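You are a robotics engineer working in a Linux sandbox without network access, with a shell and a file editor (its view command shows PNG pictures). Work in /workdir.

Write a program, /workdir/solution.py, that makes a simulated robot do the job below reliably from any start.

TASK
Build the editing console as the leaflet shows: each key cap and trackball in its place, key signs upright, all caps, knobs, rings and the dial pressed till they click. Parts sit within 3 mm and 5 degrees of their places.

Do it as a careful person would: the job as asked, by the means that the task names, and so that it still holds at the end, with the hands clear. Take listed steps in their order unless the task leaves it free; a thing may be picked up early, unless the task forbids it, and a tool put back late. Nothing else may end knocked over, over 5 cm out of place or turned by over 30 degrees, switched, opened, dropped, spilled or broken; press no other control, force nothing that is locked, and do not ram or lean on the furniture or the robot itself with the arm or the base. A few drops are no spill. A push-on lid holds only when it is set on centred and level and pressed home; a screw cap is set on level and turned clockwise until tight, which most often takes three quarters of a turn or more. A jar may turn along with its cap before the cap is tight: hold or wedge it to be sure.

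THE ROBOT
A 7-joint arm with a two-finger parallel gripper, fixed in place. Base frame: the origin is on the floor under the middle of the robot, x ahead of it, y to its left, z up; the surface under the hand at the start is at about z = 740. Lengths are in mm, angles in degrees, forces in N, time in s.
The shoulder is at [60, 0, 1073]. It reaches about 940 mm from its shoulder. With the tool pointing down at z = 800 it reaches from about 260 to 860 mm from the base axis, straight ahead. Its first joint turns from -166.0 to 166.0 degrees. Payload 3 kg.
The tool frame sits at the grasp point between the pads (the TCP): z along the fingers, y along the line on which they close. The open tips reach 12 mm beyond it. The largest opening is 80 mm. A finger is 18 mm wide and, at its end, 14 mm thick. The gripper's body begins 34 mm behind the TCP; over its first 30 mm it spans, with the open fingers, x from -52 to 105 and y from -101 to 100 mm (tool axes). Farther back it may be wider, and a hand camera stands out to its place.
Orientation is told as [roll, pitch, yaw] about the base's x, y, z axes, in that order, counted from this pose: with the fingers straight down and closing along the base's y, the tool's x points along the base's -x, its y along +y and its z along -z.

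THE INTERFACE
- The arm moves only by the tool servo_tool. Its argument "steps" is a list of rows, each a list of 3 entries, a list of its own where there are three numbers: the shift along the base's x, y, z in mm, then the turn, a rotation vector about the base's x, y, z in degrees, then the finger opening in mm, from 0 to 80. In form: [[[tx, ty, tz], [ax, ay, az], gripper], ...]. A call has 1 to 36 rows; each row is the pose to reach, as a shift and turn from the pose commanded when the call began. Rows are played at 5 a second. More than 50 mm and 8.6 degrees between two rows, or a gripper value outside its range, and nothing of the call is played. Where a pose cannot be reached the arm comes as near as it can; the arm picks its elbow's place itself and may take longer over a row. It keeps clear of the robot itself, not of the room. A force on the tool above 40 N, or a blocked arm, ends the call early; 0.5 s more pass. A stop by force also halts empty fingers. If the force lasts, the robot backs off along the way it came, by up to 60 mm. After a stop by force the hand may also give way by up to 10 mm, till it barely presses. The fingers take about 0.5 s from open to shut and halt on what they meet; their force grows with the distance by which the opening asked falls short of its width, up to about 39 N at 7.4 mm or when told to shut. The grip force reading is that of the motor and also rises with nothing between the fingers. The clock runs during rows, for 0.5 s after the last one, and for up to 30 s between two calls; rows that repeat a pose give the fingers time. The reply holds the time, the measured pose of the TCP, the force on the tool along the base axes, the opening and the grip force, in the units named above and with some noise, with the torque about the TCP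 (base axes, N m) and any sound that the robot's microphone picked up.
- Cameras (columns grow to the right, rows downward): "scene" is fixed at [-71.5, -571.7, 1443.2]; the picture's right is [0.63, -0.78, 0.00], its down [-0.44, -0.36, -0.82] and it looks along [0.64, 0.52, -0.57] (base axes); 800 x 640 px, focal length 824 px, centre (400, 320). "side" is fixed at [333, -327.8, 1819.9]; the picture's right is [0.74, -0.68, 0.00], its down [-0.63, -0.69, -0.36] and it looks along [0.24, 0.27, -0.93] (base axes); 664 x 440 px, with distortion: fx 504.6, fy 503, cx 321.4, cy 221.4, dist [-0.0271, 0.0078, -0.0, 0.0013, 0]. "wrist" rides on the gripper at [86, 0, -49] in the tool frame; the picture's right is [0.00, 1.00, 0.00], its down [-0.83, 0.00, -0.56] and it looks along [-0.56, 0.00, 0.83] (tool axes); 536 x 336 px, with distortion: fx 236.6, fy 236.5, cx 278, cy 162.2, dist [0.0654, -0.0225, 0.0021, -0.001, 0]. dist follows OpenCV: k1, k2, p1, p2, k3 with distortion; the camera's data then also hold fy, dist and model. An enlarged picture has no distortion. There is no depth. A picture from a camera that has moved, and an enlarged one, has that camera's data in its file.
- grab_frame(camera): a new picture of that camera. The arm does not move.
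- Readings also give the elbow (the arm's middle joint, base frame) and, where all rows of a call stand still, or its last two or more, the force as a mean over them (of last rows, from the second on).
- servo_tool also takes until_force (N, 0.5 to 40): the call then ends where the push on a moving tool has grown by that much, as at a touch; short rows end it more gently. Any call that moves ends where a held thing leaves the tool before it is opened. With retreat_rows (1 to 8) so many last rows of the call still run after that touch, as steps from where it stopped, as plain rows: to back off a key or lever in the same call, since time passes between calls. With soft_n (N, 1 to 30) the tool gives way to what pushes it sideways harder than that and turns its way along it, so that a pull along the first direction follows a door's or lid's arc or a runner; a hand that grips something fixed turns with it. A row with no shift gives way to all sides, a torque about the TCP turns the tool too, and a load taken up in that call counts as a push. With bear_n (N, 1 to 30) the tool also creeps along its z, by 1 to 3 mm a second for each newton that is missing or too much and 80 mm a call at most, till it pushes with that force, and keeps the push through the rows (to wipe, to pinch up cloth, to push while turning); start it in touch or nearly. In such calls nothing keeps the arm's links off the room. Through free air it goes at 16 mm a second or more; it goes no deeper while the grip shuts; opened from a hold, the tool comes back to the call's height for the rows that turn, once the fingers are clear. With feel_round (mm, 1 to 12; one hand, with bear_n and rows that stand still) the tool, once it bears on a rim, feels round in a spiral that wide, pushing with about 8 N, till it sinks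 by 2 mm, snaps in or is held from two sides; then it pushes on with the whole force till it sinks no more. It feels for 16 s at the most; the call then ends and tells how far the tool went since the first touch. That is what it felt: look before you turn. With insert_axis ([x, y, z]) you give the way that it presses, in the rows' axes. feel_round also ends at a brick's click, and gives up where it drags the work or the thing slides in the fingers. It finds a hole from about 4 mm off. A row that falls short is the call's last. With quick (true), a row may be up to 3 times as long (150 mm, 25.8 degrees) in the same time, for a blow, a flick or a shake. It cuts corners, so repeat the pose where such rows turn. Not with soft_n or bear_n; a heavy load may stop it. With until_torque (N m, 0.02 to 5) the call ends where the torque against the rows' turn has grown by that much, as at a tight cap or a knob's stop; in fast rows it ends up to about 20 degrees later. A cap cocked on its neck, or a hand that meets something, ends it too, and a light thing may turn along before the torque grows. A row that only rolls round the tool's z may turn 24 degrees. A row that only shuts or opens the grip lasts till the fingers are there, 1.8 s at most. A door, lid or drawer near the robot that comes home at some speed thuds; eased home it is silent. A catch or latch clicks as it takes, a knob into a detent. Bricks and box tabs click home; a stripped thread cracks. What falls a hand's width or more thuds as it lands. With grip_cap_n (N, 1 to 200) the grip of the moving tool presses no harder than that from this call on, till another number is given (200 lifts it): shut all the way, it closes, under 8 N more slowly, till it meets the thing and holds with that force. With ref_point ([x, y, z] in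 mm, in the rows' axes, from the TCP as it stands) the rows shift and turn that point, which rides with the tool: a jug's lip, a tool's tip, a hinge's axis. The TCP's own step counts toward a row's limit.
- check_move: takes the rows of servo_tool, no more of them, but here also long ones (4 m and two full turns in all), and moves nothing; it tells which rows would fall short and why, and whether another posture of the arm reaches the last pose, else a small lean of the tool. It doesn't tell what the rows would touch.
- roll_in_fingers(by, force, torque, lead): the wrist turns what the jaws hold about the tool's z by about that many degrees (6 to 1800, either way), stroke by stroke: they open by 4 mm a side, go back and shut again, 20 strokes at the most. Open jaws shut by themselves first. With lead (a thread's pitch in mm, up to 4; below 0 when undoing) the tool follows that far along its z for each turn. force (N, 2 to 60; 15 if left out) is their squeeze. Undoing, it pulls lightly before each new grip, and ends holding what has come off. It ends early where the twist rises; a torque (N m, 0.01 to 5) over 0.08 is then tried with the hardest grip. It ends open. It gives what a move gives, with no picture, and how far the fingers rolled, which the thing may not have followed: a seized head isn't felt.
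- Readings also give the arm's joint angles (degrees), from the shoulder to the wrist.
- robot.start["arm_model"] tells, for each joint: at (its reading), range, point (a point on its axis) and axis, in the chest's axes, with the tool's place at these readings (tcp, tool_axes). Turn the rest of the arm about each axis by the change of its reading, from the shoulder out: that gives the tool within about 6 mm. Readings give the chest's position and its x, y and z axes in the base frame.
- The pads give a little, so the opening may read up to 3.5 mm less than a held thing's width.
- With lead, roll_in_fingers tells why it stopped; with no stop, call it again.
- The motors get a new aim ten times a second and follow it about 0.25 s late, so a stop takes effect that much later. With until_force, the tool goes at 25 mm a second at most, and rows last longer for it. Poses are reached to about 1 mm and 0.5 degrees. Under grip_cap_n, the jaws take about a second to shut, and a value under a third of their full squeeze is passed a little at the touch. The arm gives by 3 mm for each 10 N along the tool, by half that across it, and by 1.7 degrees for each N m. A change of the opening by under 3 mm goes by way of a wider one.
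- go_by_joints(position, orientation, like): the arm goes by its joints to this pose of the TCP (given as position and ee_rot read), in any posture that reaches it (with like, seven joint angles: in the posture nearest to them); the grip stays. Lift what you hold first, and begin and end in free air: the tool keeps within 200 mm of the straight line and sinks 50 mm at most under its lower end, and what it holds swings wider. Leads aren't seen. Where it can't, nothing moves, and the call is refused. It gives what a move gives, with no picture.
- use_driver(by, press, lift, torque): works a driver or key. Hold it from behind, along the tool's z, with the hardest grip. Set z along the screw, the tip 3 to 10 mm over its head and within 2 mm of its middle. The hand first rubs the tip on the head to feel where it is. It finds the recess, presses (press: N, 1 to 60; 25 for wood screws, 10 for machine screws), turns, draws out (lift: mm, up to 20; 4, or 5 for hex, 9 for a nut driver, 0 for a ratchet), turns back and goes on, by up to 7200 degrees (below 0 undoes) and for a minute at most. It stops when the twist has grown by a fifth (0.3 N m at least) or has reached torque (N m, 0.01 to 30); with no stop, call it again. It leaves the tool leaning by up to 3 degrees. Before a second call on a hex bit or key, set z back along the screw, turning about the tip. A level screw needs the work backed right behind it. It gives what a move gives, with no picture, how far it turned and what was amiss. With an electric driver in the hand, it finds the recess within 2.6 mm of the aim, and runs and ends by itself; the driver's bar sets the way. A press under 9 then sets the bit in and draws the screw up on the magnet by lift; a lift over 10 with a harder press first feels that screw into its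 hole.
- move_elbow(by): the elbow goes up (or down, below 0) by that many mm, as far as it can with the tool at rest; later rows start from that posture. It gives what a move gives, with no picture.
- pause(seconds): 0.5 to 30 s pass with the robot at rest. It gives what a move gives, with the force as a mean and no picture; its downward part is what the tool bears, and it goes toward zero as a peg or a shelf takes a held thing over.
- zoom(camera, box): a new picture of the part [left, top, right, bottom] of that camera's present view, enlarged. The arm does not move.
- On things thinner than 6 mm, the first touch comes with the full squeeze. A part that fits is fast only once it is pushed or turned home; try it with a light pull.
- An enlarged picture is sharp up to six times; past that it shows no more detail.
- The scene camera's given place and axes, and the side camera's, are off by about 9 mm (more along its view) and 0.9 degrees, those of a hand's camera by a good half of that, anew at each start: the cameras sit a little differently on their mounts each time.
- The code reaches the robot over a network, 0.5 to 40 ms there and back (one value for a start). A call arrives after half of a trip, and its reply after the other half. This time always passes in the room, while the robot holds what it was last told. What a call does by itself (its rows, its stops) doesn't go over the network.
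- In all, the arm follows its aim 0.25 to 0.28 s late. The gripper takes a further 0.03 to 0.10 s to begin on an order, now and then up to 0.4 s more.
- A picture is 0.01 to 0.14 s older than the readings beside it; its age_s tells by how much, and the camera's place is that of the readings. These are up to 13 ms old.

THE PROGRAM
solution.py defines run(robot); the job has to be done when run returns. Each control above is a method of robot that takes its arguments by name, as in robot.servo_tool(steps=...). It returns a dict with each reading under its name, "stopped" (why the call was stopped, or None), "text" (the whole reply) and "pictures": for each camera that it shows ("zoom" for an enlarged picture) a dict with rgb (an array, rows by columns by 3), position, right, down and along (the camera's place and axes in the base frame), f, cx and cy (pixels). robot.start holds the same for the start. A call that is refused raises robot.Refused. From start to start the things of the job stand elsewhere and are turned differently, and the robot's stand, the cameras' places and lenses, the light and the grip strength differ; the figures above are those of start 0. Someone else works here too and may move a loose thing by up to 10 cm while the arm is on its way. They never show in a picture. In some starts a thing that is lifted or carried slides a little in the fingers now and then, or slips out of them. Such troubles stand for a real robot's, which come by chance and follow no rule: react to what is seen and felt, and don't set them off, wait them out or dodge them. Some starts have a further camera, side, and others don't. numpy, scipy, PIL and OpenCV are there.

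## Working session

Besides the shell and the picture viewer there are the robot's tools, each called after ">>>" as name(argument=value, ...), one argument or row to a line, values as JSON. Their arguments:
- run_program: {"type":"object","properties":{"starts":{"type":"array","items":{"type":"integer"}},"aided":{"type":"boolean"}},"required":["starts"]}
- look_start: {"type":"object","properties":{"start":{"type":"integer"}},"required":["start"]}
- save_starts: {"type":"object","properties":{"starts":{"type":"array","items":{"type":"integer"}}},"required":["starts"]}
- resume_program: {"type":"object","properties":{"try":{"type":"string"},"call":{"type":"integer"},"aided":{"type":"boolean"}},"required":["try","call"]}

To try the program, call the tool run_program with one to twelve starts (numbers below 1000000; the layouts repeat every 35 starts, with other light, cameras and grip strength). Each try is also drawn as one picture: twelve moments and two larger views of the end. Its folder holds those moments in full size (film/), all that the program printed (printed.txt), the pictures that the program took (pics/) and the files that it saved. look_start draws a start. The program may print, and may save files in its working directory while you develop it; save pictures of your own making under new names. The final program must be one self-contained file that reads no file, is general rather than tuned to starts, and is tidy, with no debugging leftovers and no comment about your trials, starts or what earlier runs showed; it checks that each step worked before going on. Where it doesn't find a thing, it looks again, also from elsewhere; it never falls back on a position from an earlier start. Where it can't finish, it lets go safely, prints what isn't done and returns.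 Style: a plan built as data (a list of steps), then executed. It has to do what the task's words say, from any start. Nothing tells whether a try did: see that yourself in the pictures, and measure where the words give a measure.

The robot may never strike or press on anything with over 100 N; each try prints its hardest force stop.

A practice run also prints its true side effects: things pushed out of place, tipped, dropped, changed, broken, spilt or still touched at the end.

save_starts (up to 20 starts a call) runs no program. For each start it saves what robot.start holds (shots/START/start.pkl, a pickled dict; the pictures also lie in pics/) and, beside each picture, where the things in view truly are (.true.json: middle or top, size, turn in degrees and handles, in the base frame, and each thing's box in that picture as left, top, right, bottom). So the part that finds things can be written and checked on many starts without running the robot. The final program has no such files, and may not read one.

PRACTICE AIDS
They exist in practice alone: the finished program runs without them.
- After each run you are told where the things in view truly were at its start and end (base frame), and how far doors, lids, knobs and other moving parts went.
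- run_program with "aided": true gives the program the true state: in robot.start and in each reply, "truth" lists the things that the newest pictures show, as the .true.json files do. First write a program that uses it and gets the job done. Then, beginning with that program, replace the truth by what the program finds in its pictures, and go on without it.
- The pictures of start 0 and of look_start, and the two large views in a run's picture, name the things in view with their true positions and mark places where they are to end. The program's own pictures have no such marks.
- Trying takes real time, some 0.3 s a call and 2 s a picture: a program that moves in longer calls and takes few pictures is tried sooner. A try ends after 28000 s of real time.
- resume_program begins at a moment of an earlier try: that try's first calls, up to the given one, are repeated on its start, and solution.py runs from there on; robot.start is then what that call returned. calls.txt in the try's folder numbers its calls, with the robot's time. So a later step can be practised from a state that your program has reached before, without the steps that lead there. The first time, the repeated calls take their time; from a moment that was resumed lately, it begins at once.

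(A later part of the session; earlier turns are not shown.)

```bash
cd /workdir && cat src/d_console.py src/e_shapes.py src/f_fit.py src/g_bench.py
```

```text
# ---------------------------------------------------------------- finding the console

CALIBRATION_VIEWS = (  # the camera's place, the tool's yaw and its lean
    ((40, 63, 270), 0, (0, 25, 0)), ((-40, 210, 220), 0, (0, 0, 0)), ((-30, 150, 200), -65, (-20, 0, 0)),
    ((-110, 63, 175), 0, (0, -22, 0)), ((-50, 63, 170), 0, (0, 8, 0)), ((-70, -110, 220), 0, (0, 0, 0)),
    ((-30, -90, 170), 0, (28, 0, 0)), ((0, -100, 200), 75, (0, 0, 0)), ((110, 20, 215), 150, (0, 0, 0)))


def match_board(view, shoulder):
    """Looks for the dark console on its wooden board. Returns the likeness and the bench frame."""
    cell = 6.0
    steps = np.arange(-1350.0, 1350.0, cell)
    plane = grid(shoulder[0] + steps, shoulder[1] + steps, (BOARD_TOP + PANEL_TOP) / 2)
    seen = view.shows(plane).astype(np.float32)[..., None]
    log = np.log(view.colours(plane) + 10.0)
    looks = np.stack([log.mean(axis=-1), 1.5 * (log[..., 0] - log[..., 2])], axis=-1) * seen
    around = cv2.blur(looks, (61, 61)) / (cv2.blur(seen, (61, 61))[..., None] + 1e-3)
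    looks = np.clip(looks - around, -0.6, 0.6) * seen
    square = grid(*[np.arange(-72, 73) * cell] * 2, 0.0)
    outward = plane[..., :2] - shoulder[:2]
    best = (-1.0, np.eye(4))
    for yaw in range(0, 360, 4):
        local = square @ turn_z(yaw)
        console = within(CONSOLE, local)
        wood = within(BOARD, local) & ~console
        table = within(BOARD, local, 30.0) & ~within(BOARD, local)
        console, wood, table = (area.astype(np.float32) / area.sum() for area in (console, wood, table))
        likeness = (cv2.filter2D(looks[..., 0], -1, wood - console)
                    + cv2.filter2D(looks[..., 1], -1, 2 * wood - console - table)) / 3
        likeness[(unit(outward) @ turn_z(yaw)[:2, 0] < 0.3) | (length(outward) > 850.0)] = -1.0
        at = np.unravel_index(likeness.argmax(), likeness.shape)
        if likeness[at] > best[0]:
            best = (likeness[at], pose_of((*plane[at][:2], 0.0), turn_z(yaw)))
    return best


def match_bars(view, reach, yaws=(0.0,)):
    """Looks for the ten colour bars near their expected place. Returns their contrast and their offset, a pose."""
    cell = 0.5
    count = int(2 * reach / cell) + 1
    corner = COLOUR_BARS.min(axis=0)[:2] - reach - 15.0
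    axes = [np.arange(low, high + reach + 15.0, cell) for low, high in zip(corner, COLOUR_BARS.max(axis=0))]
    best = (-np.inf, np.eye(4))
    for yaw in yaws:
        plane = grid(*axes, PANEL_TOP) @ turn_z(yaw).T
        strip = cv2.blur(np.log(view.colours(plane).max(axis=-1) + 10.0), (34, 5))
        contrast = strip - np.maximum(np.roll(strip, 8, axis=0), np.roll(strip, -8, axis=0))
        contrast = np.minimum(contrast, 2 * strip - np.roll(strip, 18, axis=1) - np.roll(strip, -18, axis=1))
        contrast *= cv2.erode(view.shows(plane).astype(np.uint8), np.ones((21, 41), np.uint8))
        starts = np.rint((COLOUR_BARS[:, :2] - reach - corner) / cell).astype(int)
        total = np.mean([np.sqrt(np.maximum(contrast[i:i + count, j:j + count], 0.0)) for i, j in starts], axis=0)
        at = np.unravel_index(total.argmax(), total.shape)
        if total[at] > best[0]:
            best = (total[at], pose_of(rotation=turn_z(yaw)) @ pose_of((*(np.array(at) * cell - reach), 0.0)))
    return best


def bar_pixel(view, frame, middle):
    """Where the picture shows the middle of a colour bar, or None."""
    for across, half, half_along, reach in ((1, 9.1, 0.6, 6.5), (0, 2.0, 7.0, 1.8), (1, 9.1, 0.8, 1.4)):
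        steps = np.arange(-reach, reach, 0.05)
        edges = []
        for side in (-half, half):
            patch = grid(side + steps, np.linspace(-half_along, half_along, 15), 0.0)
            points = apply(frame, middle + (patch[..., [1, 0, 2]] if across else patch))
            if not view.shows(points).all():
                return None
            profile = gaussian_filter1d(view.colours(points).mean(axis=1), 4.0, axis=0, order=1, mode="nearest")
            slope = length(profile)
            weight = np.maximum(slope - 0.6 * slope.max(), 0.0)
            if slope.max() < 0.4 or weight[0] > 0 or weight[-1] > 0:
                return None
            edges.append(side + weight @ steps / weight.sum())
        if abs(edges[1] - edges[0] - 2 * half) > 0.4 + 0.15 * half:
            return None
        middle = middle + np.mean(edges) * np.eye(3)[across]
    return view.project(apply(frame, middle))


def adjust(camera, sightings):
    """The camera correction and the console's offset that best explain the sighted bars, and the error in pixels."""
    spread = np.array([10.0, 10.0, 15.0, 1.0, 1.0, 1.0, 30.0, 30.0, 5.0, 3.0])
    given = [camera.given_pose(picture) for picture, _, _ in sightings]

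    def poses(x):
        return pose_of(x[:3], turn(x[3:6])), pose_of(x[6:9], turn_z(x[9]))

    def misfit(x):
        correction, offset = poses(x)
        errors = [0.3 * x / spread]
        for pose, (picture, bars, pixels) in zip(given, sightings):
            local = apply(inverse(pose @ correction) @ offset, bars)
            centre = np.array([picture["cx"], picture["cy"]]) - 0.5
            errors.append(np.ravel(local[:, :2] / local[:, 2:] * picture["f"] + centre - pixels))
        return np.concatenate(errors)

    fit = least_squares(misfit, least_squares(misfit, np.zeros(10)).x, loss="cauchy", f_scale=0.3)
    DEBUG("calibration", fit.x.round(2), np.median(np.abs(fit.fun)).round(3), [len(s[1]) for s in sightings])
    return *poses(fit.x), np.median(np.abs(fit.fun))


def calibrate(arm, camera):
    """Finds the exact bench frame and the camera's seat on its mount from several views of the colour bars."""
    sightings, readings, offset = [], [], np.eye(4)
    cover = np.concatenate([COLOUR_BARS + (x, y, 0.0) for x in (-14.0, 14.0) for y in (-22.0, 22.0)])
    for eye, yaw, lean in CALIBRATION_VIEWS:
        pose = camera.tool_pose(np.array(eye, float), tool_rotation(yaw, lean))
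        if arm.spare_reach(pose) < 0:
            continue
        arm.move(pose)
        picture = camera.picture(apply(offset, cover))
        view = View(picture, inverse(offset) @ camera.given_pose(picture) @ camera.correction)
        slip = match_bars(view, 16.0)[1]
        pixels = [(bar, bar_pixel(view, slip, bar)) for bar in COLOUR_BARS]
        pixels = [(bar, pixel) for bar, pixel in pixels if pixel is not None]
        if len(pixels) >= 4:
            sightings.append((picture, *map(np.array, zip(*pixels))))
            readings.append(arm.base_pose)
            camera.correction, offset, _ = adjust(camera, sightings)
    if len(sightings) >= 6:
        camera.match_readings([picture for picture, _, _ in sightings], readings)
        camera.correction, offset, error = adjust(camera, sightings)
        DEBUG("kept", pickle.dump((sightings, readings, arm.frame, [camera.given_pose(s[0]) for s in sightings]), open("calib.pkl", "wb")))
        if error < 0.5:
            arm.frame = arm.frame @ offset
            return True
    camera.correction = np.eye(4)
    return False


def console_guesses(arm, camera):
    """Yields likely bench frames: from the first pictures, then from new ones taken from other places."""
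    home = arm.base_pose
    pictures = list(arm.robot.start["pictures"].values())
    table = pose_of((0.0, 0.0, TABLE_HEIGHT))
    for swing in (None, 0.0, 30.0, -30.0, 60.0, -60.0):
        if swing is not None:
            arm.frame = table
            bearing = heading(home[:3, 3]) + swing
            arm.move(pose_of(turn_z(bearing) @ (480.0, 0.0, 380.0), tool_rotation(bearing)))
            pictures = [camera.picture(), arm.robot.grab_frame(camera="scene")["pictures"]["scene"]]
        matches = [match_board(View(picture, inverse(table) @ camera_pose(picture)), arm.base_shoulder)
                   for picture in pictures]
        for likeness, frame in sorted(matches, key=lambda match: -match[0]):
            DEBUG("board", likeness, frame[:2, 3], heading(frame[:, 0]))
            if likeness > 0.28:
                yield table @ frame


def find_console(arm, camera):
    """Makes the bench frame the arm's working frame."""
    for frame in console_guesses(arm, camera):
        arm.frame = frame
        arm.move(camera.tool_pose(COLOUR_BARS.mean(axis=0) + (-127.0, 0.0, 315.0), tool_rotation(0.0)))
        contrast, offset = match_bars(camera.view(grid((-60.0, 130.0), (-90.0, 215.0), PANEL_TOP)),
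                                      60.0, np.arange(-8.0, 8.1, 1.0))
        DEBUG("bars", contrast, offset[:2, 3], heading(offset[:, 0]))
        if contrast > 0.5:
            arm.frame = frame @ offset
            if calibrate(arm, camera):
                return
    raise Trouble("the console was not found")


def console_drift(view, drift):
    """The console's pose on the bench, from a view of its colour bars and its last known pose."""
    drift = drift @ match_bars(view.seen_from(drift), 16.0, np.arange(-5.0, 5.1, 1.0))[1]
    sighted = [(bar, pixel) for bar in COLOUR_BARS if (pixel := bar_pixel(view, drift, bar)) is not None]
    if len(sighted) < 5:
        return None
    bars, pixels = map(np.array, zip(*sighted))

    def moved(x):
        return drift @ pose_of((*x[:2], 0.0), turn_z(x[2]))

    return moved(least_squares(lambda x: np.ravel(view.project(apply(moved(x), bars)) - pixels), np.zeros(3),
                               loss="soft_l1", f_scale=0.3).x)


# ---------------------------------------------------------------- shapes

def circle(angles):
    return np.stack([np.cos(angles), np.sin(angles), np.zeros_like(angles)], axis=-1)


def box_distance(excess):
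    return length(np.maximum(excess, 0.0)) + np.minimum(excess.max(axis=-1), 0.0)


class Shape:
    """A solid round its own origin, with a width, a height, a radius and a skin of points."""

    @cached_property
    def span(self):
        return length(self.skin).max()


class Block(Shape):
    """A box with rounded edges."""

    INNER_EDGE = 0.35

    def __init__(self, size, rounding):
        self.half, self.rounding = np.array(size, float) / 2, rounding
        self.width, self.height, self.radius = size[1], size[2], length(self.half[:2]) - 0.4 * rounding
        axes = np.eye(3)
        self.edges = np.array([(axes[k], a * axes[k - 1], b * axes[k - 2])
                               for k in range(3) for a in (-1, 1) for b in (-1, 1)]).transpose(1, 0, 2)
        points = np.array([p for p in itertools.product(np.linspace(-1, 1, 5), repeat=3) if 1 in np.abs(p)])
        self.skin = points * (self.half - rounding) + rounding * unit(np.trunc(points))

    def distance(self, points):
        return box_distance(np.abs(points) - self.half + self.rounding) - self.rounding

    def outline(self, eye, density):
        """Points on the edges seen from the eye, the edges' directions there, and how distinct each should be."""
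        along, first, second = self.edges
        core = self.half - self.rounding
        middles = (first + second) * core
        sight = (eye - middles) * (1 - along)
        faces = sum((sight * normal).sum(axis=1) > self.rounding for normal in (first, second))
        grazing = unit(np.cross(along, sight))
        grazing *= np.sign((grazing * (first + second)).sum(axis=1, keepdims=True))
        middles = middles + self.rounding * np.where(faces[:, None] == 1, grazing, unit(first + second))
        count = 4 * density
        points = middles[:, None] + np.linspace(-0.88, 0.88, count)[:, None] * (along * core)[:, None]
        weights = np.where(faces == 1, 1.0, self.INNER_EDGE)
        seen = faces > 0
        return points[seen].reshape(-1, 3), np.repeat(along[seen], count, axis=0), np.repeat(weights[seen], count)


class Drum(Shape):
    """A cylinder; with a bore, a ring. A shiny one mirrors the ground, so that its foot hardly shows."""

    def __init__(self, diameter, height, bore=0.0, foot_bore=None, shiny=False, ribbed=False):
        self.width, self.radius, self.height = diameter, diameter / 2, height
        self.bore, self.foot_bore, self.ribbed = bore / 2, (foot_bore or bore) / 2, ribbed
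        self.near_rim, self.foot = (1.0, 0.25) if shiny else (0.25, 0.7)
        spokes = circle(np.linspace(0, 2 * np.pi, 24, endpoint=False))
        rims = [(self.radius, z) for z in (-0.5, -0.25, 0.0, 0.25, 0.5)]
        rims += [(max(self.bore, self.radius / 2), z) for z in (-0.5, 0.5)]
        self.skin = np.concatenate([r * spokes + z * height * UP for r, z in rims])

    def distance(self, points):
        radial = length(points[..., :2])
        outside = np.maximum(radial - self.radius, self.bore - radial) if self.bore else radial - self.radius
        return box_distance(np.stack([outside, np.abs(points[..., 2]) - self.height / 2], axis=-1))

    def outline(self, eye, density):
        end = np.copysign(self.height / 2, eye[2]) * UP
        end_seen = abs(eye[2]) > self.height / 2
        bearing = np.arctan2(eye[1], eye[0])
        spokes = circle(bearing + (np.arange(24 * density) + 0.5) * np.pi / (12 * density))
        around = spokes[:, [1, 0, 2]] * (-1.0, 1.0, 0.0)
        near = spokes @ eye > self.radius
        plain = np.ones(len(spokes))
        pieces = [(end + self.radius * spokes, around, np.where(near & end_seen, self.near_rim, 1.0)),
                  (self.radius * spokes[near] - end, around[near], self.foot * plain[near])]
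        if self.bore and end_seen:
            pieces.append((end + (self.bore if eye[2] > 0 else self.foot_bore) * spokes, around, plain))
        if self.ribbed and end_seen:
            pieces.append((end + 0.8 * self.radius * spokes, spokes, 1.5 * plain))
        if length(eye[:2]) > self.radius + 0.2 * abs(eye[2]):
            heights = np.linspace(-0.7, 0.7, 3 * density)[:, None] * end
            for spoke in circle(bearing + np.array([-1, 1]) * np.arccos(self.radius / length(eye[:2]))):
                pieces.append((self.radius * spoke + heights, np.tile(UP, (len(heights), 1)), np.ones(len(heights))))
        return tuple(map(np.concatenate, zip(*pieces)))


class Ball(Shape):
    def __init__(self, diameter):
        self.width, self.radius, self.height = diameter, diameter / 2, diameter
        self.skin = self.radius * unit(Block((2, 2, 2), 0.0).skin)

    def distance(self, points):
        return length(points) - self.radius

    def outline(self, eye, density):
        axis = unit(eye)
        spokes = circle(np.arange(32 * density) * np.pi / (16 * density)) @ turn(lean_of(axis)).T
        ratio = self.radius / length(eye)
        points = self.radius * (ratio * axis + np.sqrt(max(1 - ratio ** 2, 0.0)) * spokes)
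        return points, np.cross(axis, spokes), np.ones(len(points))


CAP = Block((20.0, 20.0, 13.0), 1.7)
KNOB = Drum(23.0, 18.0)
DIAL = Drum(35.8, 22.0, shiny=True, ribbed=True)
BALL_RING = Drum(56.0, 15.0, bore=33.0, foot_bore=45.0, shiny=True)
SHUTTLE_RING = Drum(57.5, 14.0, bore=38.4)
BALL = Ball(34.0)
RINGS = (BALL_RING, SHUTTLE_RING)
PART_SHAPES = (CAP, KNOB, BALL, *RINGS, DIAL)


# ---------------------------------------------------------------- fitting shapes to pictures

def pictured_outline(shape, pose, view, density):
    """The outline's points, with their pixels, their normals in the picture and their weights."""
    points, directions, weights = shape.outline(apply(inverse(pose), view.eye), density)
    placed = apply(pose, points)
    pixels = view.project(placed)
    along = unit(view.project(placed + 0.1 * directions @ pose[:3, :3].T) - pixels)
    return points, pixels, along[:, ::-1] * (1.0, -1.0), weights


def seen_outline(shape, pose, view, density):
    """As much of the pictured outline as the view shows."""
    outline = pictured_outline(shape, pose, view, density)
    seen = view.inside(outline[1], 2.0) & ~view.hides(apply(pose, outline[0]))
    return [column[seen] for column in outline]


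def nearest_edges(view, pixels, normals, reach):
    """How far along each normal the clearest edge of that direction lies, and how clear it is (0 to 1)."""
    steps = np.linspace(-reach, reach, 2 * int(np.clip(2 * reach, 4, 24)) + 1)
    tensor = sample(view.edge_tensor, pixels[:, None] + steps[:, None] * normals[:, None])
    strength, clarity = view.edges_across(tensor, normals[:, :1], normals[:, 1:])
    peaks = np.zeros_like(strength, bool)
    peaks[:, 1:-1] = (strength[:, 1:-1] >= strength[:, :-2]) & (strength[:, 1:-1] > strength[:, 2:])
    best = np.clip((peaks * clarity * np.sqrt(strength) * np.exp(-(steps / reach) ** 2)).argmax(axis=1),
                   1, len(steps) - 2)
    rows = np.arange(len(pixels))
    before, at, after = (strength[rows, best + k] for k in (-1, 0, 1))
    fraction = np.clip(0.5 * (after - before) / np.maximum(2 * at - before - after, 1e-9), -0.5, 0.5)
    return steps[best] + fraction * (steps[1] - steps[0]), (clarity * peaks)[rows, best]


def refine(shape, pose, views, reaches=(3.0, 2.0, 1.5, 1.0, 0.7, 0.5), freedom=(1, 1, 1, 1, 1, 1)):
    """Moves the shape until its outline lies on the edges in the views. Freedom: three shifts, three turns."""
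    free = np.flatnonzero(freedom)
    for reach in reaches:
        matrix, vector = 0.02 * np.eye(len(free)), np.zeros(len(free))
        for view in views:
            points, pixels, normals, weights = seen_outline(shape, pose, view, 3)
            if len(points) == 0:
                continue
            scale = view.scale(pose[:3, 3])
            offsets, clarity = nearest_edges(view, pixels, normals, max(reach * scale, 1.5))
            arms = points @ pose[:3, :3].T
            moved = view.project((arms + pose[:3, 3])[:, None] + 0.01 * np.eye(3)) - pixels[:, None]
            by_shift = np.einsum("nkp,np->nk", moved, normals) / (0.01 * scale)
            slopes = np.c_[by_shift, np.cross(arms, by_shift) / shape.radius][:, free]
            errors = offsets / scale
            weights = weights * clarity * min(scale, 6.0) / (1 + (errors / (0.5 * reach)) ** 2)
            matrix += slopes.T @ (slopes * weights[:, None])
            vector += slopes.T @ (errors * weights)
        step = np.zeros(6)
        step[free] = np.linalg.solve(matrix + 0.002 * np.trace(matrix) * np.eye(len(free)), vector)
        pose = pose_of(pose[:3, 3] + step[:3], turn(np.degrees(step[3:] / shape.radius)) @ pose[:3, :3])
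    return pose


def support(shape, pose, view):
    """The share of the outline that lies on edges in the view; edges of one direction alone count for little."""
    points, pixels, normals, weights = seen_outline(shape, pose, view, 3)
    if len(points) < 20:
        return 0.0
    tolerance = 0.7 + 0.35 * view.scale(pose[:3, 3])
    offsets, clarity = nearest_edges(view, pixels, normals, 1.6 * tolerance)
    weights = weights * (circle(np.arange(6) * np.pi / 6)[:, :2] @ normals.T) ** 4
    shares = weights @ (clarity * np.exp(-0.5 * (offsets / tolerance) ** 2)) / (weights.sum(axis=1) + 1e-6)
    return float(np.sqrt(shares.mean() * shares.min()))


class Scan:
    """Tries a shape's outline at many places that lie close together."""

    def __init__(self, views, places):
        self.places, self.middle = places, places.mean(axis=0)
        self.views = []
        for view in views:
            spots = np.rint(view.project(places)).astype(int) @ (1, view.size[0])
            self.views.append((view, view.project(self.middle), *np.unique(spots, return_inverse=True)))

    def likeness(self, shape, rotation):
        total = 0.0
        for view, centre, spots, spot_of_place in self.views:
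            _, pixels, normals, weights = pictured_outline(shape, pose_of(self.middle, rotation), view, 1)
            layers = np.rint(heading(normals.T) * View.DIRECTIONS / 180.0).astype(int) % View.DIRECTIONS
            offsets = np.rint(pixels - centre).astype(int) @ (1, view.size[0]) + layers * view.size.prod()
            share = view.edge_layers.take(spots[:, None] + offsets, mode="clip") @ (weights / weights.sum())
            total = total + np.sqrt(share)[spot_of_place]
        return (total / len(self.views)) ** 2

    def best(self, shape, rotations, count=1):
        """The likeliest few of the rotations, each as its likeness and its pose at the best place."""
        table = np.array([self.likeness(shape, rotation) for rotation in rotations])
        return [(table[k].max(), pose_of(self.places[table[k].argmax()], rotations[k]))
                for k in np.argsort(-table.max(axis=1))[:count]]


# ---------------------------------------------------------------- the bench

@dataclass(eq=False)
class Thing:
    shape: object
    pose: np.ndarray
    support: float = 0.0  # how well the pictures bear it out
    misfits: dict = field(default_factory=dict)  # how far its colour is from that of each part
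    name: str = ""  # known once it has been seen from close by
    clicked: bool = False  # pressed home
    fitted: bool = False  # seen to sit in its place

    @property
    def place(self):
        return self.pose[:3, 3]

    @property
    def skin(self):
        return apply(self.pose, self.shape.skin)

    def distance(self, points):
        return self.shape.distance((points - self.place) @ self.pose[:3, :3])


def slab(x0, x1, y0, y1, top):
    return Thing(Block((x1 - x0, y1 - y0, 2 * top), 0.0), pose_of(((x0 + x1) / 2, (y0 + y1) / 2, 0.0)))


def peg(x, y, diameter, top, bore=0.0):
    return Thing(Drum(diameter, 2 * top, bore), pose_of((x, y, 0.0)))


FLOORS = ((*BOARD, BOARD_TOP), (*NEXT_BOARD, BOARD_TOP), (*CONSOLE, PANEL_TOP))
LARGE_THINGS = (
    *(slab(*floor) for floor in FLOORS),
    slab(-80.0, 8.0, 470.0, 540.0, 98.0),  # the neighbour's posts
    slab(60.0, 155.0, 463.0, 550.0, 122.0),  # the neighbour's filter and fan
    slab(-110.0, 440.0, 580.0, 1100.0, 230.0),  # the rest of the neighbour's work
    slab(435.0, 600.0, -900.0, 1100.0, 1000.0),  # the wall
    Thing(Block((100.0, 430.0, 310.0), 0.0), pose_of((328.0, -182.0, 108.0), turn((0.0, 29.7, 0.0)))))  # the leaflet
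FIXED_THINGS = (
    *LARGE_THINGS,
    slab(55.0, 162.0, 439.0, 560.0, 27.0),  # the filter's stand
    *(peg(x, 415.0, 26.0, 23.0) for x in (-71.0, -11.0, 50.0, 110.0)),  # the neighbour's nuts
    *(peg(x, -215.0, 32.0, 13.5, bore=22.0) for x in (-70.0, 0.0, 70.0)),  # wooden rests on the board
    Thing(Ball(210.0), pose_of((320.0, 192.0, 5.0))), Thing(Ball(150.0), pose_of((290.0, 505.0, 0.0))),  # rags
    *(slab(x - 7.5, x + 7.5, y - 7.5, y + 7.5, 40.7) for x, y in STEMS), *(peg(*at, 5.6, 46.3) for at in STEMS),
    *(peg(*at, 6.0, 50.0) for at in KNOB_SHAFTS), *(peg(*at, 42.7, 41.0, bore=35.3) for at in SOCKETS),
    peg(*JOG_SHAFT, 36.2, 42.0), peg(*JOG_SHAFT, 6.0, 53.0))
SCREENS = [(thing.pose, thing.shape.half - 1.0) for thing in LARGE_THINGS]


def floor_height(points):
    return np.max([within(floor, points) * floor[4] for floor in FLOORS], axis=0)


class Obstacles:
    """The table, the fixed things and some parts."""

    def __init__(self, parts=()):
        self.things = [*FIXED_THINGS, *parts]
        self.low = np.array([thing.skin.min(axis=0) for thing in self.things]) - 1.0
        self.high = np.array([thing.skin.max(axis=0) for thing in self.things]) + 1.0

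    def clearance(self, points, limit=0.0):
        """The least distance from the points to any obstacle, up to a limit; below 0 inside one."""
        least = min(points[:, 2].min(), limit)
        low, high = self.low - limit, self.high + limit
        near = np.flatnonzero(np.all((low < points.max(axis=0)) & (high > points.min(axis=0)), axis=1))
        inside = np.logical_and.reduce([(points[:, k] > low[near, k, None]) & (points[:, k] < high[near, k, None])
                                        for k in range(3)])
        for k in np.flatnonzero(inside.any(axis=1)):
            least = min(least, self.things[near[k]].distance(points[inside[k]]).min())
        return least


BARE_BENCH = Obstacles()
```

```bash
cd /workdir && cat src/h_looks.py src/i_search.py src/j_hand.py
```

```text
# ---------------------------------------------------------------- colours and signs

FLOOR_TINTS = {0.0: (1.0, 1.0, 1.0), BOARD_TOP: (1.28, 1.09, 0.9), PANEL_TOP: (0.49, 0.5, 0.54)}
PARTS = {  # each part's shape, and its colour as a share of the table's
    "green cap": (CAP, (0.43, 1.03, 0.54)), "red cap": (CAP, (1.29, 0.41, 0.41)),
    "yellow cap": (CAP, (1.47, 1.34, 0.37)), "blue cap": (CAP, (0.39, 0.61, 1.42)),
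    "purple cap": (CAP, (0.82, 0.46, 1.21)), "brown cap": (CAP, (0.85, 0.57, 0.46)),
    "orange cap": (CAP, (1.46, 0.81, 0.34)), "white cap": (CAP, (1.5, 1.51, 1.65)),
    "teal cap": (CAP, (0.34, 1.04, 1.14)), "pink cap": (CAP, (1.47, 0.93, 1.22)),
    "black ball": (BALL, (0.26, 0.25, 0.25)), "grey ball": (BALL, (0.8, 0.81, 0.88)),
    "white ball": (BALL, (1.38, 1.37, 1.37)), "knob": (KNOB, (0.37, 0.36, 0.4)),
    "ball ring": (BALL_RING, (1.32, 1.34, 1.52)), "shuttle ring": (SHUTTLE_RING, (0.39, 0.39, 0.44)),
    "dial": (DIAL, (1.08, 1.08, 1.23))}
LETTERS = {  # each letter's width, and its stroke as x, y, x, y, ...
    "A": (72, (10, 64, 36, 5, 62, 64, 54, 46, 18, 46)),
    "C": (72, (61, 18, 53, 9, 39, 5, 19, 13, 11, 35, 19, 56, 39, 64, 53, 60, 62, 50)),
    "D": (72, (14, 6, 38, 6, 55, 14, 62, 35, 55, 55, 38, 63, 14, 63, 14, 6)),
    "I": (28, (14, 5, 14, 64)),
    "K": (72, (14, 5, 14, 64, 14, 45, 57, 5, 32, 30, 60, 64)),
    "M": (83, (14, 64, 14, 5, 20, 5, 42, 64, 63, 5, 69, 5, 69, 64)),
    "N": (72, (14, 64, 14, 5, 58, 64, 58, 5)),
    "O": (78, (39, 5, 19, 13, 11, 35, 19, 56, 39, 64, 59, 56, 67, 35, 59, 13, 39, 5)),
    "R": (72, (14, 64, 14, 6, 48, 6, 59, 14, 59, 28, 48, 37, 14, 37, 42, 37, 60, 64)),
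    "T": (61, (6, 6, 55, 6, 30, 6, 30, 64)),
    "U": (72, (14, 5, 14, 46, 21, 60, 36, 64, 51, 60, 58, 46, 58, 5))}
WORDS = {"green cap": "IN", "red cap": "OUT", "yellow cap": "CUT", "blue cap": "MARK", "purple cap": "UNDO"}
SYMBOLS = {  # on a face of 240 units: arrowheads as their base and tip, and bars as their two sides
    "brown cap": ([(185, 82)], [(54, 82)]), "orange cap": ([(119, 41), (191, 117)], []),
    "white cap": ([(75, 184)], []), "teal cap": ([(48, 125), (121, 198)], []), "pink cap": ([(56, 158)], [(159, 186)])}
LIGHT_MARKS = ("green cap", "red cap", "blue cap", "purple cap", "brown cap", "teal cap")
HOLE = "hole"
OVERTURN = pose_of(rotation=np.diag([1.0, -1.0, -1.0]))


def tint_of(thing, views):
    """The thing's colour as a share of the table's colour in the same light."""
    shape = thing.shape
    spokes = circle(np.arange(40) * np.pi / 20)
    inside = apply(thing.pose, spokes * 0.8 * shape.radius if shape in RINGS else 0.75 * shape.skin)
    around = np.concatenate([thing.place + spokes * (shape.span + gap) for gap in (5.0, 10.0, 16.0)])
    around[:, 2] = floor_height(around)
    floors = np.array([FLOOR_TINTS[height] for height in around[:, 2]])
    return np.mean([np.median(view.colours(inside), axis=0) / (np.median(view.colours(around) / floors, axis=0) + 1.0)
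                    for view in views], axis=0)


def colour_misfits(thing, views):
    """For each part of the thing's shape, how far the thing's colour is from it; up to about 1 is usual."""
    seen = np.log(tint_of(thing, views) + 0.2)
    misfits = {}
    for name, (shape, tint) in PARTS.items():
        if shape is thing.shape:
            known = np.log(np.add(tint, 0.2))
            shade = np.mean(seen - known)
            misfits[name] = np.hypot(length(seen - known - shade) / (0.09 + 0.3 * known.std()),
                                     shade / (0.5 if shape in (BALL_RING, DIAL) else 0.22))
    return misfits


@cache
def drawn_mark(name):
    """The inner 16 mm of a face with a cap's sign or with a hole, at 4 pixels per mm."""
    face = np.zeros((240, 240), np.uint8)
    if name in WORDS:
        widths = [LETTERS[letter][0] for letter in WORDS[name]]
        size = min(1.13, 173.0 / sum(widths))
        for k, letter in enumerate(WORDS[name]):
            stroke = np.reshape(LETTERS[letter][1], (-1, 2)) + (sum(widths[:k]) - sum(widths) / 2, -36.0)
            cv2.polylines(face, [np.int32(120.5 + size * stroke)], False, 255, round(13 * size))
    elif name in SYMBOLS:
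        for base, tip in SYMBOLS[name][0]:
            cv2.fillPoly(face, [np.int32([(base, 65), (base, 174), (tip, 120)])], 255)
        for left, right in SYMBOLS[name][1]:
            face[65:175, left:right] = 255
    else:
        cv2.circle(face, (120, 120), 42, 255, -1)
    mark = cv2.GaussianBlur(cv2.resize(np.float32(face), (80, 80), interpolation=cv2.INTER_AREA), (0, 0), 0.8)
    return mark[8:-8, 8:-8] * (1 if name in LIGHT_MARKS else -1)


def unshaded(image, seen):
    """The seen part of an image, less its gradual changes."""
    weight = np.float32(seen)
    shading = cv2.GaussianBlur(image * weight, (0, 0), 10.0) / (cv2.GaussianBlur(weight, (0, 0), 10.0) + 1e-6)
    return (image - shading) * weight


def top_faces(shape, pose, views):
    """The inner 18 mm of the shape's top, with its x pointing up, and the part of it that is in sight, per view."""
    steps = np.arange(8.875, -9.0, -0.25)
    points = apply(pose, grid(steps, steps, shape.height / 2))
    faces = []
    for view in views:
        seen = view.shows(points) & ~view.hides(points - 5.0 * UP)
        if unit(view.eye - pose[:3, 3]) @ pose[:3, 2] > 0.35 and seen.mean() > 0.4:
            face = np.sqrt(view.colours(points)).mean(axis=-1)
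            faces.append((unshaded(cv2.GaussianBlur(face, (0, 0), 0.7), seen), seen))
    return faces


def mark_likeness(faces, name, quarter_turns=0):
    """How well the faces show the mark, turned anticlockwise by so many quarters."""
    mark = np.rot90(drawn_mark(name), quarter_turns)
    return np.mean([cv2.matchTemplate(face, unshaded(mark, seen[4:-4, 4:-4]), cv2.TM_CCOEFF_NORMED).max()
                    for face, seen in faces] or [0.0])


def read_sign(pose, views, misfits):
    """The likeness, the name and the true pose of a cap with this top, or with this top turned by quarters."""
    faces = top_faces(CAP, pose, views)
    readings = [(mark_likeness(faces, name, k), name, pose @ pose_of(rotation=turn_z(90.0 * k)))
                for name in misfits if misfits[name] < min(misfits.values()) + 1.5 for k in range(4)]
    return max(readings, key=lambda reading: reading[0] - 0.1 * misfits[reading[1]])


# ---------------------------------------------------------------- finding parts in pictures

def attitudes(shape, tilts, step):
    """Rotations of the shape that are tilted by these angles and about a step apart otherwise."""
    if shape is BALL:
        return [np.eye(3)]
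    rotations = []
    for tilt in tilts:
        count = max(1, 4 * round(90.0 * np.sin(np.radians(tilt)) / step))
        for bearing in np.arange(count) * 360.0 / count:
            for spin in np.arange(0.0, 90.0, step) if shape is CAP else (0.0,):
                rotations.append(turn_z(bearing) @ turn((0.0, tilt, 0.0)) @ turn_z(spin))
    return rotations


@cache
def ways_to_lie(shape, at_a_step):
    """The height of the shape's middle and its rotations: flat or leaning on a board's edge, and on its side."""
    flat = attitudes(shape, (0.0, 180.0) if shape is BALL_RING else (0.0,), 15.0)
    if shape is BALL:
        return [(shape.radius, flat)]
    if at_a_step:
        tilt = 370.0 / shape.radius
        flat += attitudes(shape, (tilt,), min(1.5 * tilt, 30.0))
    sideways = [turn_z(bearing) @ turn((0.0, 90.0, 0.0)) for bearing in range(0, 180, 15)]
    return [(shape.height / 2, flat), (shape.width / 2, sideways)]


def fit(shape, pose, views, **options):
    pose = refine(shape, pose, views, **options)
    return Thing(shape, pose, support=np.mean([support(shape, pose, view) ** 0.5 for view in views]) ** 2)


def credit(thing):
    """The thing's support, less something if it stands on its side, which parts seldom do."""
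    return thing.support * (1.0 if abs(thing.pose[2, 2]) > 0.6 else 0.85 if thing.shape in (CAP, KNOB) else 0.65)


def overlap(one, other):
    """Whether two things share so much room that only one of them can be there."""
    apart = length(one.place - other.place)
    return apart < one.shape.span + other.shape.span and (
        apart < 8.0 or min(one.distance(other.skin).min(), other.distance(one.skin).min()) < -3.5)


def can_lie_there(thing, obstacles):
    """Whether the thing rests on something, or sits on a place that is meant for its shape."""
    return abs(obstacles.clearance(thing.skin, 5.0)) < 3.5 or any(
        PARTS[step.part][0] is thing.shape and -2.0 < thing.place[2] - step.place[2] < 14.0
        and length(thing.place[:2] - step.place[:2]) < 3.0 for step in PLAN)


def spot_parts(views, area, obstacles):
    """What may be parts within a rectangle of the bench, going by their outlines and colours."""
    edges = [np.linspace(low, high, int(np.ceil((high - low) / 48.0)) + 1) for low, high in (area[:2], area[2:])]
    for (x0, x1), (y0, y1) in itertools.product(*map(itertools.pairwise, edges)):
        around = grid(np.arange(x0 - 15.0, x1 + 15.0), np.arange(y0 - 15.0, y1 + 15.0), 15.0)
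        if min(view.busyness(around) for view in views) < 15.0:
            continue
        floors = floor_height(around)
        levels = np.unique(np.r_[floors.ravel(), floors.min() + 4.5 * (np.ptp(floors) > 0)])
        if floors.max() == PANEL_TOP:
            levels = np.r_[levels, PANEL_TOP + 5.0, PANEL_TOP - 10.0]
        plane = grid(np.arange(x0, x1, 0.9), np.arange(y0, y1, 0.9), 0.0).reshape(-1, 3)
        for shape in PART_SHAPES:
            for height, rotations in ways_to_lie(shape, len(levels) > 1):
                scan = Scan(views, np.concatenate([plane + (level + height) * UP for level in levels]))
                likeness, pose = scan.best(shape, rotations)[0]
                if likeness > 0.42 and (BARE_BENCH.clearance(pose[None, :3, 3], 5.0) > 2.0):
                    thing = fit(shape, pose, views, reaches=(2.5, 2.0, 1.5, 1.0))
                    thing.misfits = colour_misfits(thing, views)
                    if credit(thing) > 0.33 and min(thing.misfits.values()) < 2.0 and can_lie_there(thing, obstacles):
                        yield thing


def pin_down(thing, views, obstacles):
    """The best fit of the thing's shape near its supposed pose in close views, or None."""
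    shape = thing.shape
    coarse = [view.reduced(26.0 / (shape.span + 4.0) / view.scale(thing.place)) for view in views]
    steps = np.arange(-7.0, 7.1, 1.0)
    scan = Scan(coarse, thing.place + np.array(list(itertools.product(steps, repeat=3))))
    poses = [thing.pose] + [pose for _, rotations in ways_to_lie(shape, True)
                            for _, pose in scan.best(shape, rotations, 2)]
    best = None
    for thorough in (False, True):
        if thorough:
            poses = [pose for _, pose in scan.best(shape, attitudes(shape, range(10, 91, 10), 13.0), 12)]
        for pose in poses:
            found = fit(shape, refine(shape, pose, coarse, (2.5, 2.0, 1.5)), views, reaches=(1.5, 1.0, 0.7, 0.5))
            if can_lie_there(found, obstacles) and (best is None or found.support > best.support):
                best = found
        if best and best.support > (0.55 if abs(best.pose[2, 2]) > 0.995 else 0.8):
            break
    if best and (shape is BALL or abs(best.pose[2, 2]) > (0.985 if shape is DIAL else 0.997)):
        best.pose = pose_of(best.place, turn(-lean_of(best.pose[:3, 2] * np.sign(best.pose[2, 2]))) @ best.pose[:3, :3])
        best = fit(shape, best.pose, views, reaches=(0.7, 0.5), freedom=(1, 1, 1, 0, 0, shape is CAP))
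    if best and not within(CONSOLE, best.place):
        best.pose = shifted(best.pose, -BARE_BENCH.clearance(best.skin) * UP)
    return best


def identify(thing, views):
    """Names the thing and finds which way up it is. Returns whether the views leave no doubt of that."""
    thing.misfits = colour_misfits(thing, views)
    if thing.name in thing.misfits and within(CONSOLE, thing.place):  # the glossy panel is a poor gauge of colour
        thing.misfits[thing.name] *= 0.5
    thing.name = min(thing.misfits, key=thing.misfits.get)
    poses = sorted((thing.pose, thing.pose @ OVERTURN), key=lambda pose: -pose[2, 2])
    if thing.shape is BALL_RING:
        poses.sort(key=lambda pose: -sum(support(thing.shape, pose, view) for view in views))
    if thing.shape in (BALL, *RINGS):
        thing.pose = poses[0]
        return True
    faces = [top_faces(thing.shape, pose, views) for pose in poses]
    holes = np.array([mark_likeness(side, HOLE) for side in faces])
    if thing.shape is not CAP:
        thing.pose = poses[np.argmax([0.3 - hole if side else 0.0 for side, hole in zip(faces, holes)])]
        DEBUG("holes", holes)
        return holes.max() > 0.5 or all(faces) or thing.pose[2, 2] > 0.6
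    signs, names, poses = zip(*(read_sign(pose, views, thing.misfits) for pose in poses))
    votes = np.maximum(signs, 0.3) - np.maximum(holes, 0.3)
    top = np.argmax(votes)
    thing.name, thing.pose = names[top], poses[top]
    DEBUG("sign", names, np.array(signs), holes)
    return max(signs[top], holes[1 - top]) > 0.6 and np.ptp(votes) > 0.08


def pose_in_hand(part, view):
    """Where a held part sits between the pads. Its supposed pose stands unless the view speaks against it."""
    shape, freedom, reaches = part.shape, (1, 1, 1, 0, part.shape is not BALL, 0), (1.0, 0.7, 0.5, 0.4)
    near = max((fit(shape, shifted(part.pose, z * UP), [view], reaches=reaches, freedom=(0, 1, 1, 0, 0, 0))
                for z in (-0.8, 0.8)), key=lambda thing: thing.support)
    coarse = [view.reduced(40.0 / (shape.span + 4.0) / view.scale(part.place))]
    rotations = [turn((0.0, pitch, 0.0)) @ part.pose[:3, :3] for pitch in ((0,) if shape is BALL else range(-40, 41, 4))]
    ray = unit((part.place - view.eye) * (1, 0, 1))
    across = np.arange(-14.0, 14.1, 0.4)[:, None] * np.cross(ray, (0.0, 1.0, 0.0))
    guesses = [guess for depth in range(-12, 13, 2)
               for guess in Scan(coarse, part.place + depth * ray + across).best(shape, rotations, 3)]
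    fits = [fit(shape, refine(shape, pose, coarse, (1.5, 1.0), freedom), [view], reaches=reaches, freedom=freedom)
            for _, pose in sorted(guesses, key=lambda guess: -guess[0])[:12]]

    def belief(thing):
        change = length((thing.place - part.place)[::2]) + 0.2 * angle_between(thing.pose[:3, 2], part.pose[:3, 2])
        return thing.support + 0.1 * (thing is near) - 0.008 * change

    best = max([near, *fits], key=belief)
    slid = best.support > 0.3 and (best is not near or abs(best.place[2] - part.place[2]) > 1.5)
    DEBUG("in hand", *[f"{t.place - part.place} {wrapped(pitch_of(t.pose) - pitch_of(part.pose)):.1f} s={t.support:.2f};" for t in (near, max(fits, key=belief))], "SLID" if slid else "", KEEP("held", part, [view]))
    return pose_of(best.place * (1, 0, 1), best.pose[:3, :3]) if slid else part.pose


# ---------------------------------------------------------------- planning grasps

TIGHT, ROOMY = 1.3, 5.0  # the margins that the fingers must have and that they should have
PITCH_RANGE = (-30.0, 48.0)  # how far the hand leans at the table, with the camera's side down and up
HOVER = 100.0


@cache
def hand_points(opening, margin):
    """Points on the fingers, the gripper's body, the camera and the wrist, in the tool frame."""
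    points = []
    for z in (13.0, 9.0, 4.0, -3.0, -12.0, -22.0, -34.0):
        half, thick = 9.0 + margin, 14.0 + margin + 0.26 * (12.0 - z)
        for x, y in itertools.product(np.linspace(-half, half, 5), np.linspace(0.0, thick, 4)):
            if z == 13.0 or abs(x) == half or y == thick:
                points += [(x, opening / 2 + y, z), (x, -opening / 2 - y, z)]
    margin *= 2.0
    xs, ys = np.linspace(-52.0 - margin, 34.0 + margin, 7), np.linspace(-101.0 - margin, 101.0 + margin, 15)
    for x, y in itertools.product(xs, ys):
        points.append((x, y, margin - (46.0 if x < -45.0 else 37.0)))
        if x in xs[[0, -1]] or y in ys[[0, -1]]:
            points += [(x, y, -70.0), (x, y, -105.0)]
    for x, z in ((72.0, -56.0), (88.0, -50.0), (105.0, -54.0), (122.0, -75.0), (105.0, -95.0), (70.0, -120.0)):
        points += [(x + margin, y, z) for y in (-14.0 - margin, 0.0, 14.0 + margin)]
    spokes = circle(np.arange(16) * np.pi / 8)
    return np.concatenate([points, *((85.0 + margin) * spokes + z * UP for z in (-150.0, -210.0, -280.0))])


@dataclass
class Grasp:
    tool: np.ndarray  # the tool's pose on the bench
    held: np.ndarray  # the part's pose in the tool frame
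    opening: float
    square: bool  # by the flanks, as is needed to fit the part; any other grasp serves only to move it


def pitch_of(held):
    """How far the hand leans, with the camera's side up, when the part that it holds is upright."""
    return heading((-held[2, 2], held[0, 2]))


def landing(held):
    """How best to set a held part down: the hand's pitch, the part's tilt at rest, and how far it topples."""
    pitch = pitch_of(held)
    for tilt, most in ((0.0, 43.0), (90.0, 20.0), (180.0, 180.0)):
        wanted = pitch - np.copysign(tilt, pitch)
        allowed = np.clip(wanted, *PITCH_RANGE)
        if abs(wanted - allowed) <= most:
            return allowed, tilt, abs(wanted - allowed)


def backed_off(tool, distance):
    """The tool drawn upward, but not along the line on which the fingers close."""
    return shifted(tool, distance * unit(UP - tool[2, 1] * tool[:3, 1]))


def closing_lines(part):
    """Yields hand attitudes for a part, the turn that the closing fingers give it, and whether they take it squarely."""
    for spin in np.arange(0.0, 360.0, 90.0 if part.shape is CAP else 15.0):
        line = part.pose[:3, :3] @ turn_z(spin)[:, 1]
        slope = 90.0 - angle_between(line, UP)
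        for levelling in {0.0, np.clip(slope, -12.0, 12.0) * (abs(slope) > 3.0)} if abs(slope) < 35.0 else ():
            yield (turn_z(heading(line) - 90.0) @ turn((slope - levelling, 0.0, 0.0)),
                   levelling * unit(np.cross(UP, line)), True)
    if part.shape is CAP or part.pose[2, 2] < 0.9:
        yield from ((turn_z(yaw), np.zeros(3), False) for yaw in np.arange(0.0, 360.0, 15.0))


def holds(shape, attitude):
    """Places for a part's middle between the pads, each with a cost for a weak hold."""
    skin = shape.skin @ attitude.T
    offsets = grid((0.0, -3.0, 3.0, -6.0, 6.0), np.arange(5.5, 16.5, 1.5), 0.0).reshape(-1, 3)[:, [0, 2, 1]]
    shares = 1.0
    for side in (skin[:, 1], -skin[:, 1]):
        touching = skin[side > side.max() - 0.6] + offsets[:, None]
        margins = 12.0 - np.maximum(np.abs(touching[..., 0]), touching[..., 2])
        shares = np.minimum(shares, np.clip(margins / 3.0, 0.0, 1.0).mean(axis=1))
    return [(50.0 * (1.0 - share) ** 2 + 0.15 * offset[0] ** 2 + 0.2 * offset[2], offset)
            for share, offset in zip(shares, offsets) if share > (0.9 if shape is BALL else 0.24)]


def all_grasps(part):
    """Ways to take a part, each with a cost."""
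    for hand, nudge, square in closing_lines(part):
        for pitch in np.arange(-36.0, 55.0, 6.0 if square else 12.0):
            rotation = hand @ turn((0.0, pitch, 0.0)) @ TOOL_DOWN
            attitude = TOOL_DOWN if part.shape is BALL else rotation.T @ turn(nudge) @ part.pose[:3, :3]
            _, tilt, topple = landing(attitude)
            rights_it = square and tilt <= (90.0 if part.pose[2, 2] < -0.4 else 0.0)
            cost = 0.15 * abs(pitch_of(attitude)) + 0.3 * (topple + length(nudge)) if rights_it else 60.0
            width = np.ptp(part.shape.skin @ attitude[1]).round()
            for (weakness, offset), gap in itertools.product(holds(part.shape, attitude), (9.0, 5.0)):
                yield (cost + 0.1 * abs(pitch) + weakness + 1.5 * (9.0 - gap),
                       Grasp(pose_of(part.place - rotation @ offset, rotation), pose_of(offset, attitude),
                             width + gap, square))


class Planner:
    """Chooses grasps and places to let go at, among the parts as they lie now."""

    SET_ASIDE_COST = 18.0

    def __init__(self, arm, parts):
        self.arm, self.parts, self.obstacles = arm, parts, Obstacles(parts)
        self.shoulder, self.yaw = arm.shoulder, arm.yaw_of(arm.pose)

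    def room(self, tool, opening, margin=TIGHT):
        """0 if the hand has this margin all round, else less."""
        wrist = apply(tool, (0.0, 0.0, -207.0))
        inward = unit(np.cross(np.cross(tool[:3, 2], self.shoulder - wrist), tool[:3, 2]))
        joint = wrist + 88.0 * inward + 4.5 * BALL.skin
        return self.obstacles.clearance(np.r_[apply(tool, hand_points(opening, margin)), joint])

    def fits(self, tool, opening):
        """Whether the hand can come down to this pose."""
        return (self.arm.spare_reach(tool) >= 0.0 and self.room(tool, opening) >= 0.0
                and all(self.room(backed_off(tool, up), opening) >= 0.0 for up in (12.0, 30.0, 70.0)))

    def awkwardness(self, tool, opening):
        """A cost for a hand that is cramped or at full stretch."""
        return (-1.5 * self.room(shifted(tool, 0.5 * UP), opening, ROOMY)
                + 0.3 * max(0.0, 25.0 - self.arm.spare_reach(tool)))

    def turning(self, tool):
        return 0.015 * abs(self.arm.yaw_of(tool) - self.yaw)

    def seatings(self, shape, held, place, slack):
        """Yields the tool poses that bring a held part upright to its place, with so much slack for the fingertips."""
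        for yaw in (0.0,) if shape is CAP else np.arange(0.0, 360.0, 15.0):
            tool = pose_of(place, turn_z(yaw)) @ inverse(held)
            if abs(pitch_of(held)) < 22.0 + 3.0 * slack and self.fits(shifted(tool, slack * UP), shape.width + 5.0):
                yield tool

    def seating(self, shape, held, place):
        return min(self.seatings(shape, held, place, 2.0), default=None,
                   key=lambda tool: self.awkwardness(tool, shape.width + 5.0) + self.turning(tool))

    def grasps(self, part, place=None):
        """Yields the grasps that the hand has room for, the best first; one that serves the place is better."""
        serves, waiting = {}, []
        for order, (cost, grasp) in enumerate(sorted(all_grasps(part), key=lambda entry: entry[0])):
            while waiting and waiting[0][0] <= cost:
                yield heapq.heappop(waiting)[2]
            if self.fits(grasp.tool, grasp.opening):
                key = tuple(grasp.held[:3, 0 if part.shape is CAP else 2:].round(2).ravel())
                if key not in serves:
                    serves[key] = place is None or (
                        grasp.square and next(self.seatings(part.shape, grasp.held, place, -0.3), None) is not None)
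                cost += self.awkwardness(grasp.tool, grasp.opening) + self.turning(grasp.tool)
                heapq.heappush(waiting, (cost + self.SET_ASIDE_COST * (not serves[key]), order, grasp))
        yield from (grasp for _, _, grasp in sorted(waiting))

    def free_spots(self, shape, near, away_from=None):
        """Level places with room for the fingers all round a part, the handiest first."""
        spots = grid(np.arange(-240.0, 130.0, 15.0), np.arange(-300.0, 310.0, 15.0), 0.0).reshape(-1, 3)
        spots = spots[~within(CONSOLE, spots, 20.0)]
        spots[:, 2] = floor_height(spots)
        costs = 0.4 * length(spots - near) + 0.3 * length(spots) + np.abs(length(spots - self.shoulder) - 620.0)
        disc = np.concatenate([circle(np.arange(24) * np.pi / 12) * r for r in np.arange(shape.span + 32.0, 0.0, -8.0)])
        for spot in spots[np.argsort(costs)]:
            if (np.ptp(floor_height(spot + disc)) == 0 and self.obstacles.clearance(spot + disc + 3.0 * UP) >= 0.0
                    and (away_from is None or length(spot - away_from) > 130.0)):
                yield spot

    def set_downs(self, load, pitch, opening, spot):
        """The tool poses of this pitch that set a held part down at the spot, the best first."""
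        tools = []
        for yaw in np.arange(0.0, 360.0, 20.0):
            tool = pose_of(spot, turn_z(yaw) @ turn((0.0, pitch, 0.0)) @ TOOL_DOWN)
            points = apply(tool, np.r_[load.skin, hand_points(opening, TIGHT)])
            tools.append(shifted(tool, (spot[2] + 0.1 - points[:, 2].min()) * UP))
        outward = unit((spot - self.shoulder)[:2])
        return sorted((tool for tool in tools if self.fits(tool, opening)),
                      key=lambda tool: self.turning(tool) + 8.0 * abs(tool[:2, 2] @ outward))

    def ways(self, goal, opening, load):
        """Yields waypoints through free air to the goal, for a hand with a load of points."""
        start = self.arm.pose
        middle = 0.15 * self.shoulder
        for roundabout, height in itertools.product((False, True), (HOVER, 140.0, 190.0, 250.0, 320.0)):
            ends = [shifted(pose, max(0.0, height - pose[2, 3]) * UP) for pose in (start, goal)]
            stops = [pose_of((*middle[:2], pose[2, 3]), pose[:3, :3]) for pose in ends if roundabout]
            way = [ends[0], *stops, ends[1]]
            poses = [pose for a, b in itertools.pairwise(way) for pose in self.arm.between(a, b, 25.0)]
            slack = min(0.0, self.room(start, opening, ROOMY), self.room(goal, opening, ROOMY)) * (height > 300.0)
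            if all(self.arm.spare_reach(pose) > -5.0 and self.room(pose, opening, ROOMY) >= slack
                   and self.obstacles.clearance(apply(pose, load), 8.0) >= 8.0 for pose in poses):
                yield way[int(start[2, 3] >= height):] + [goal] * int(goal[2, 3] < height)
```

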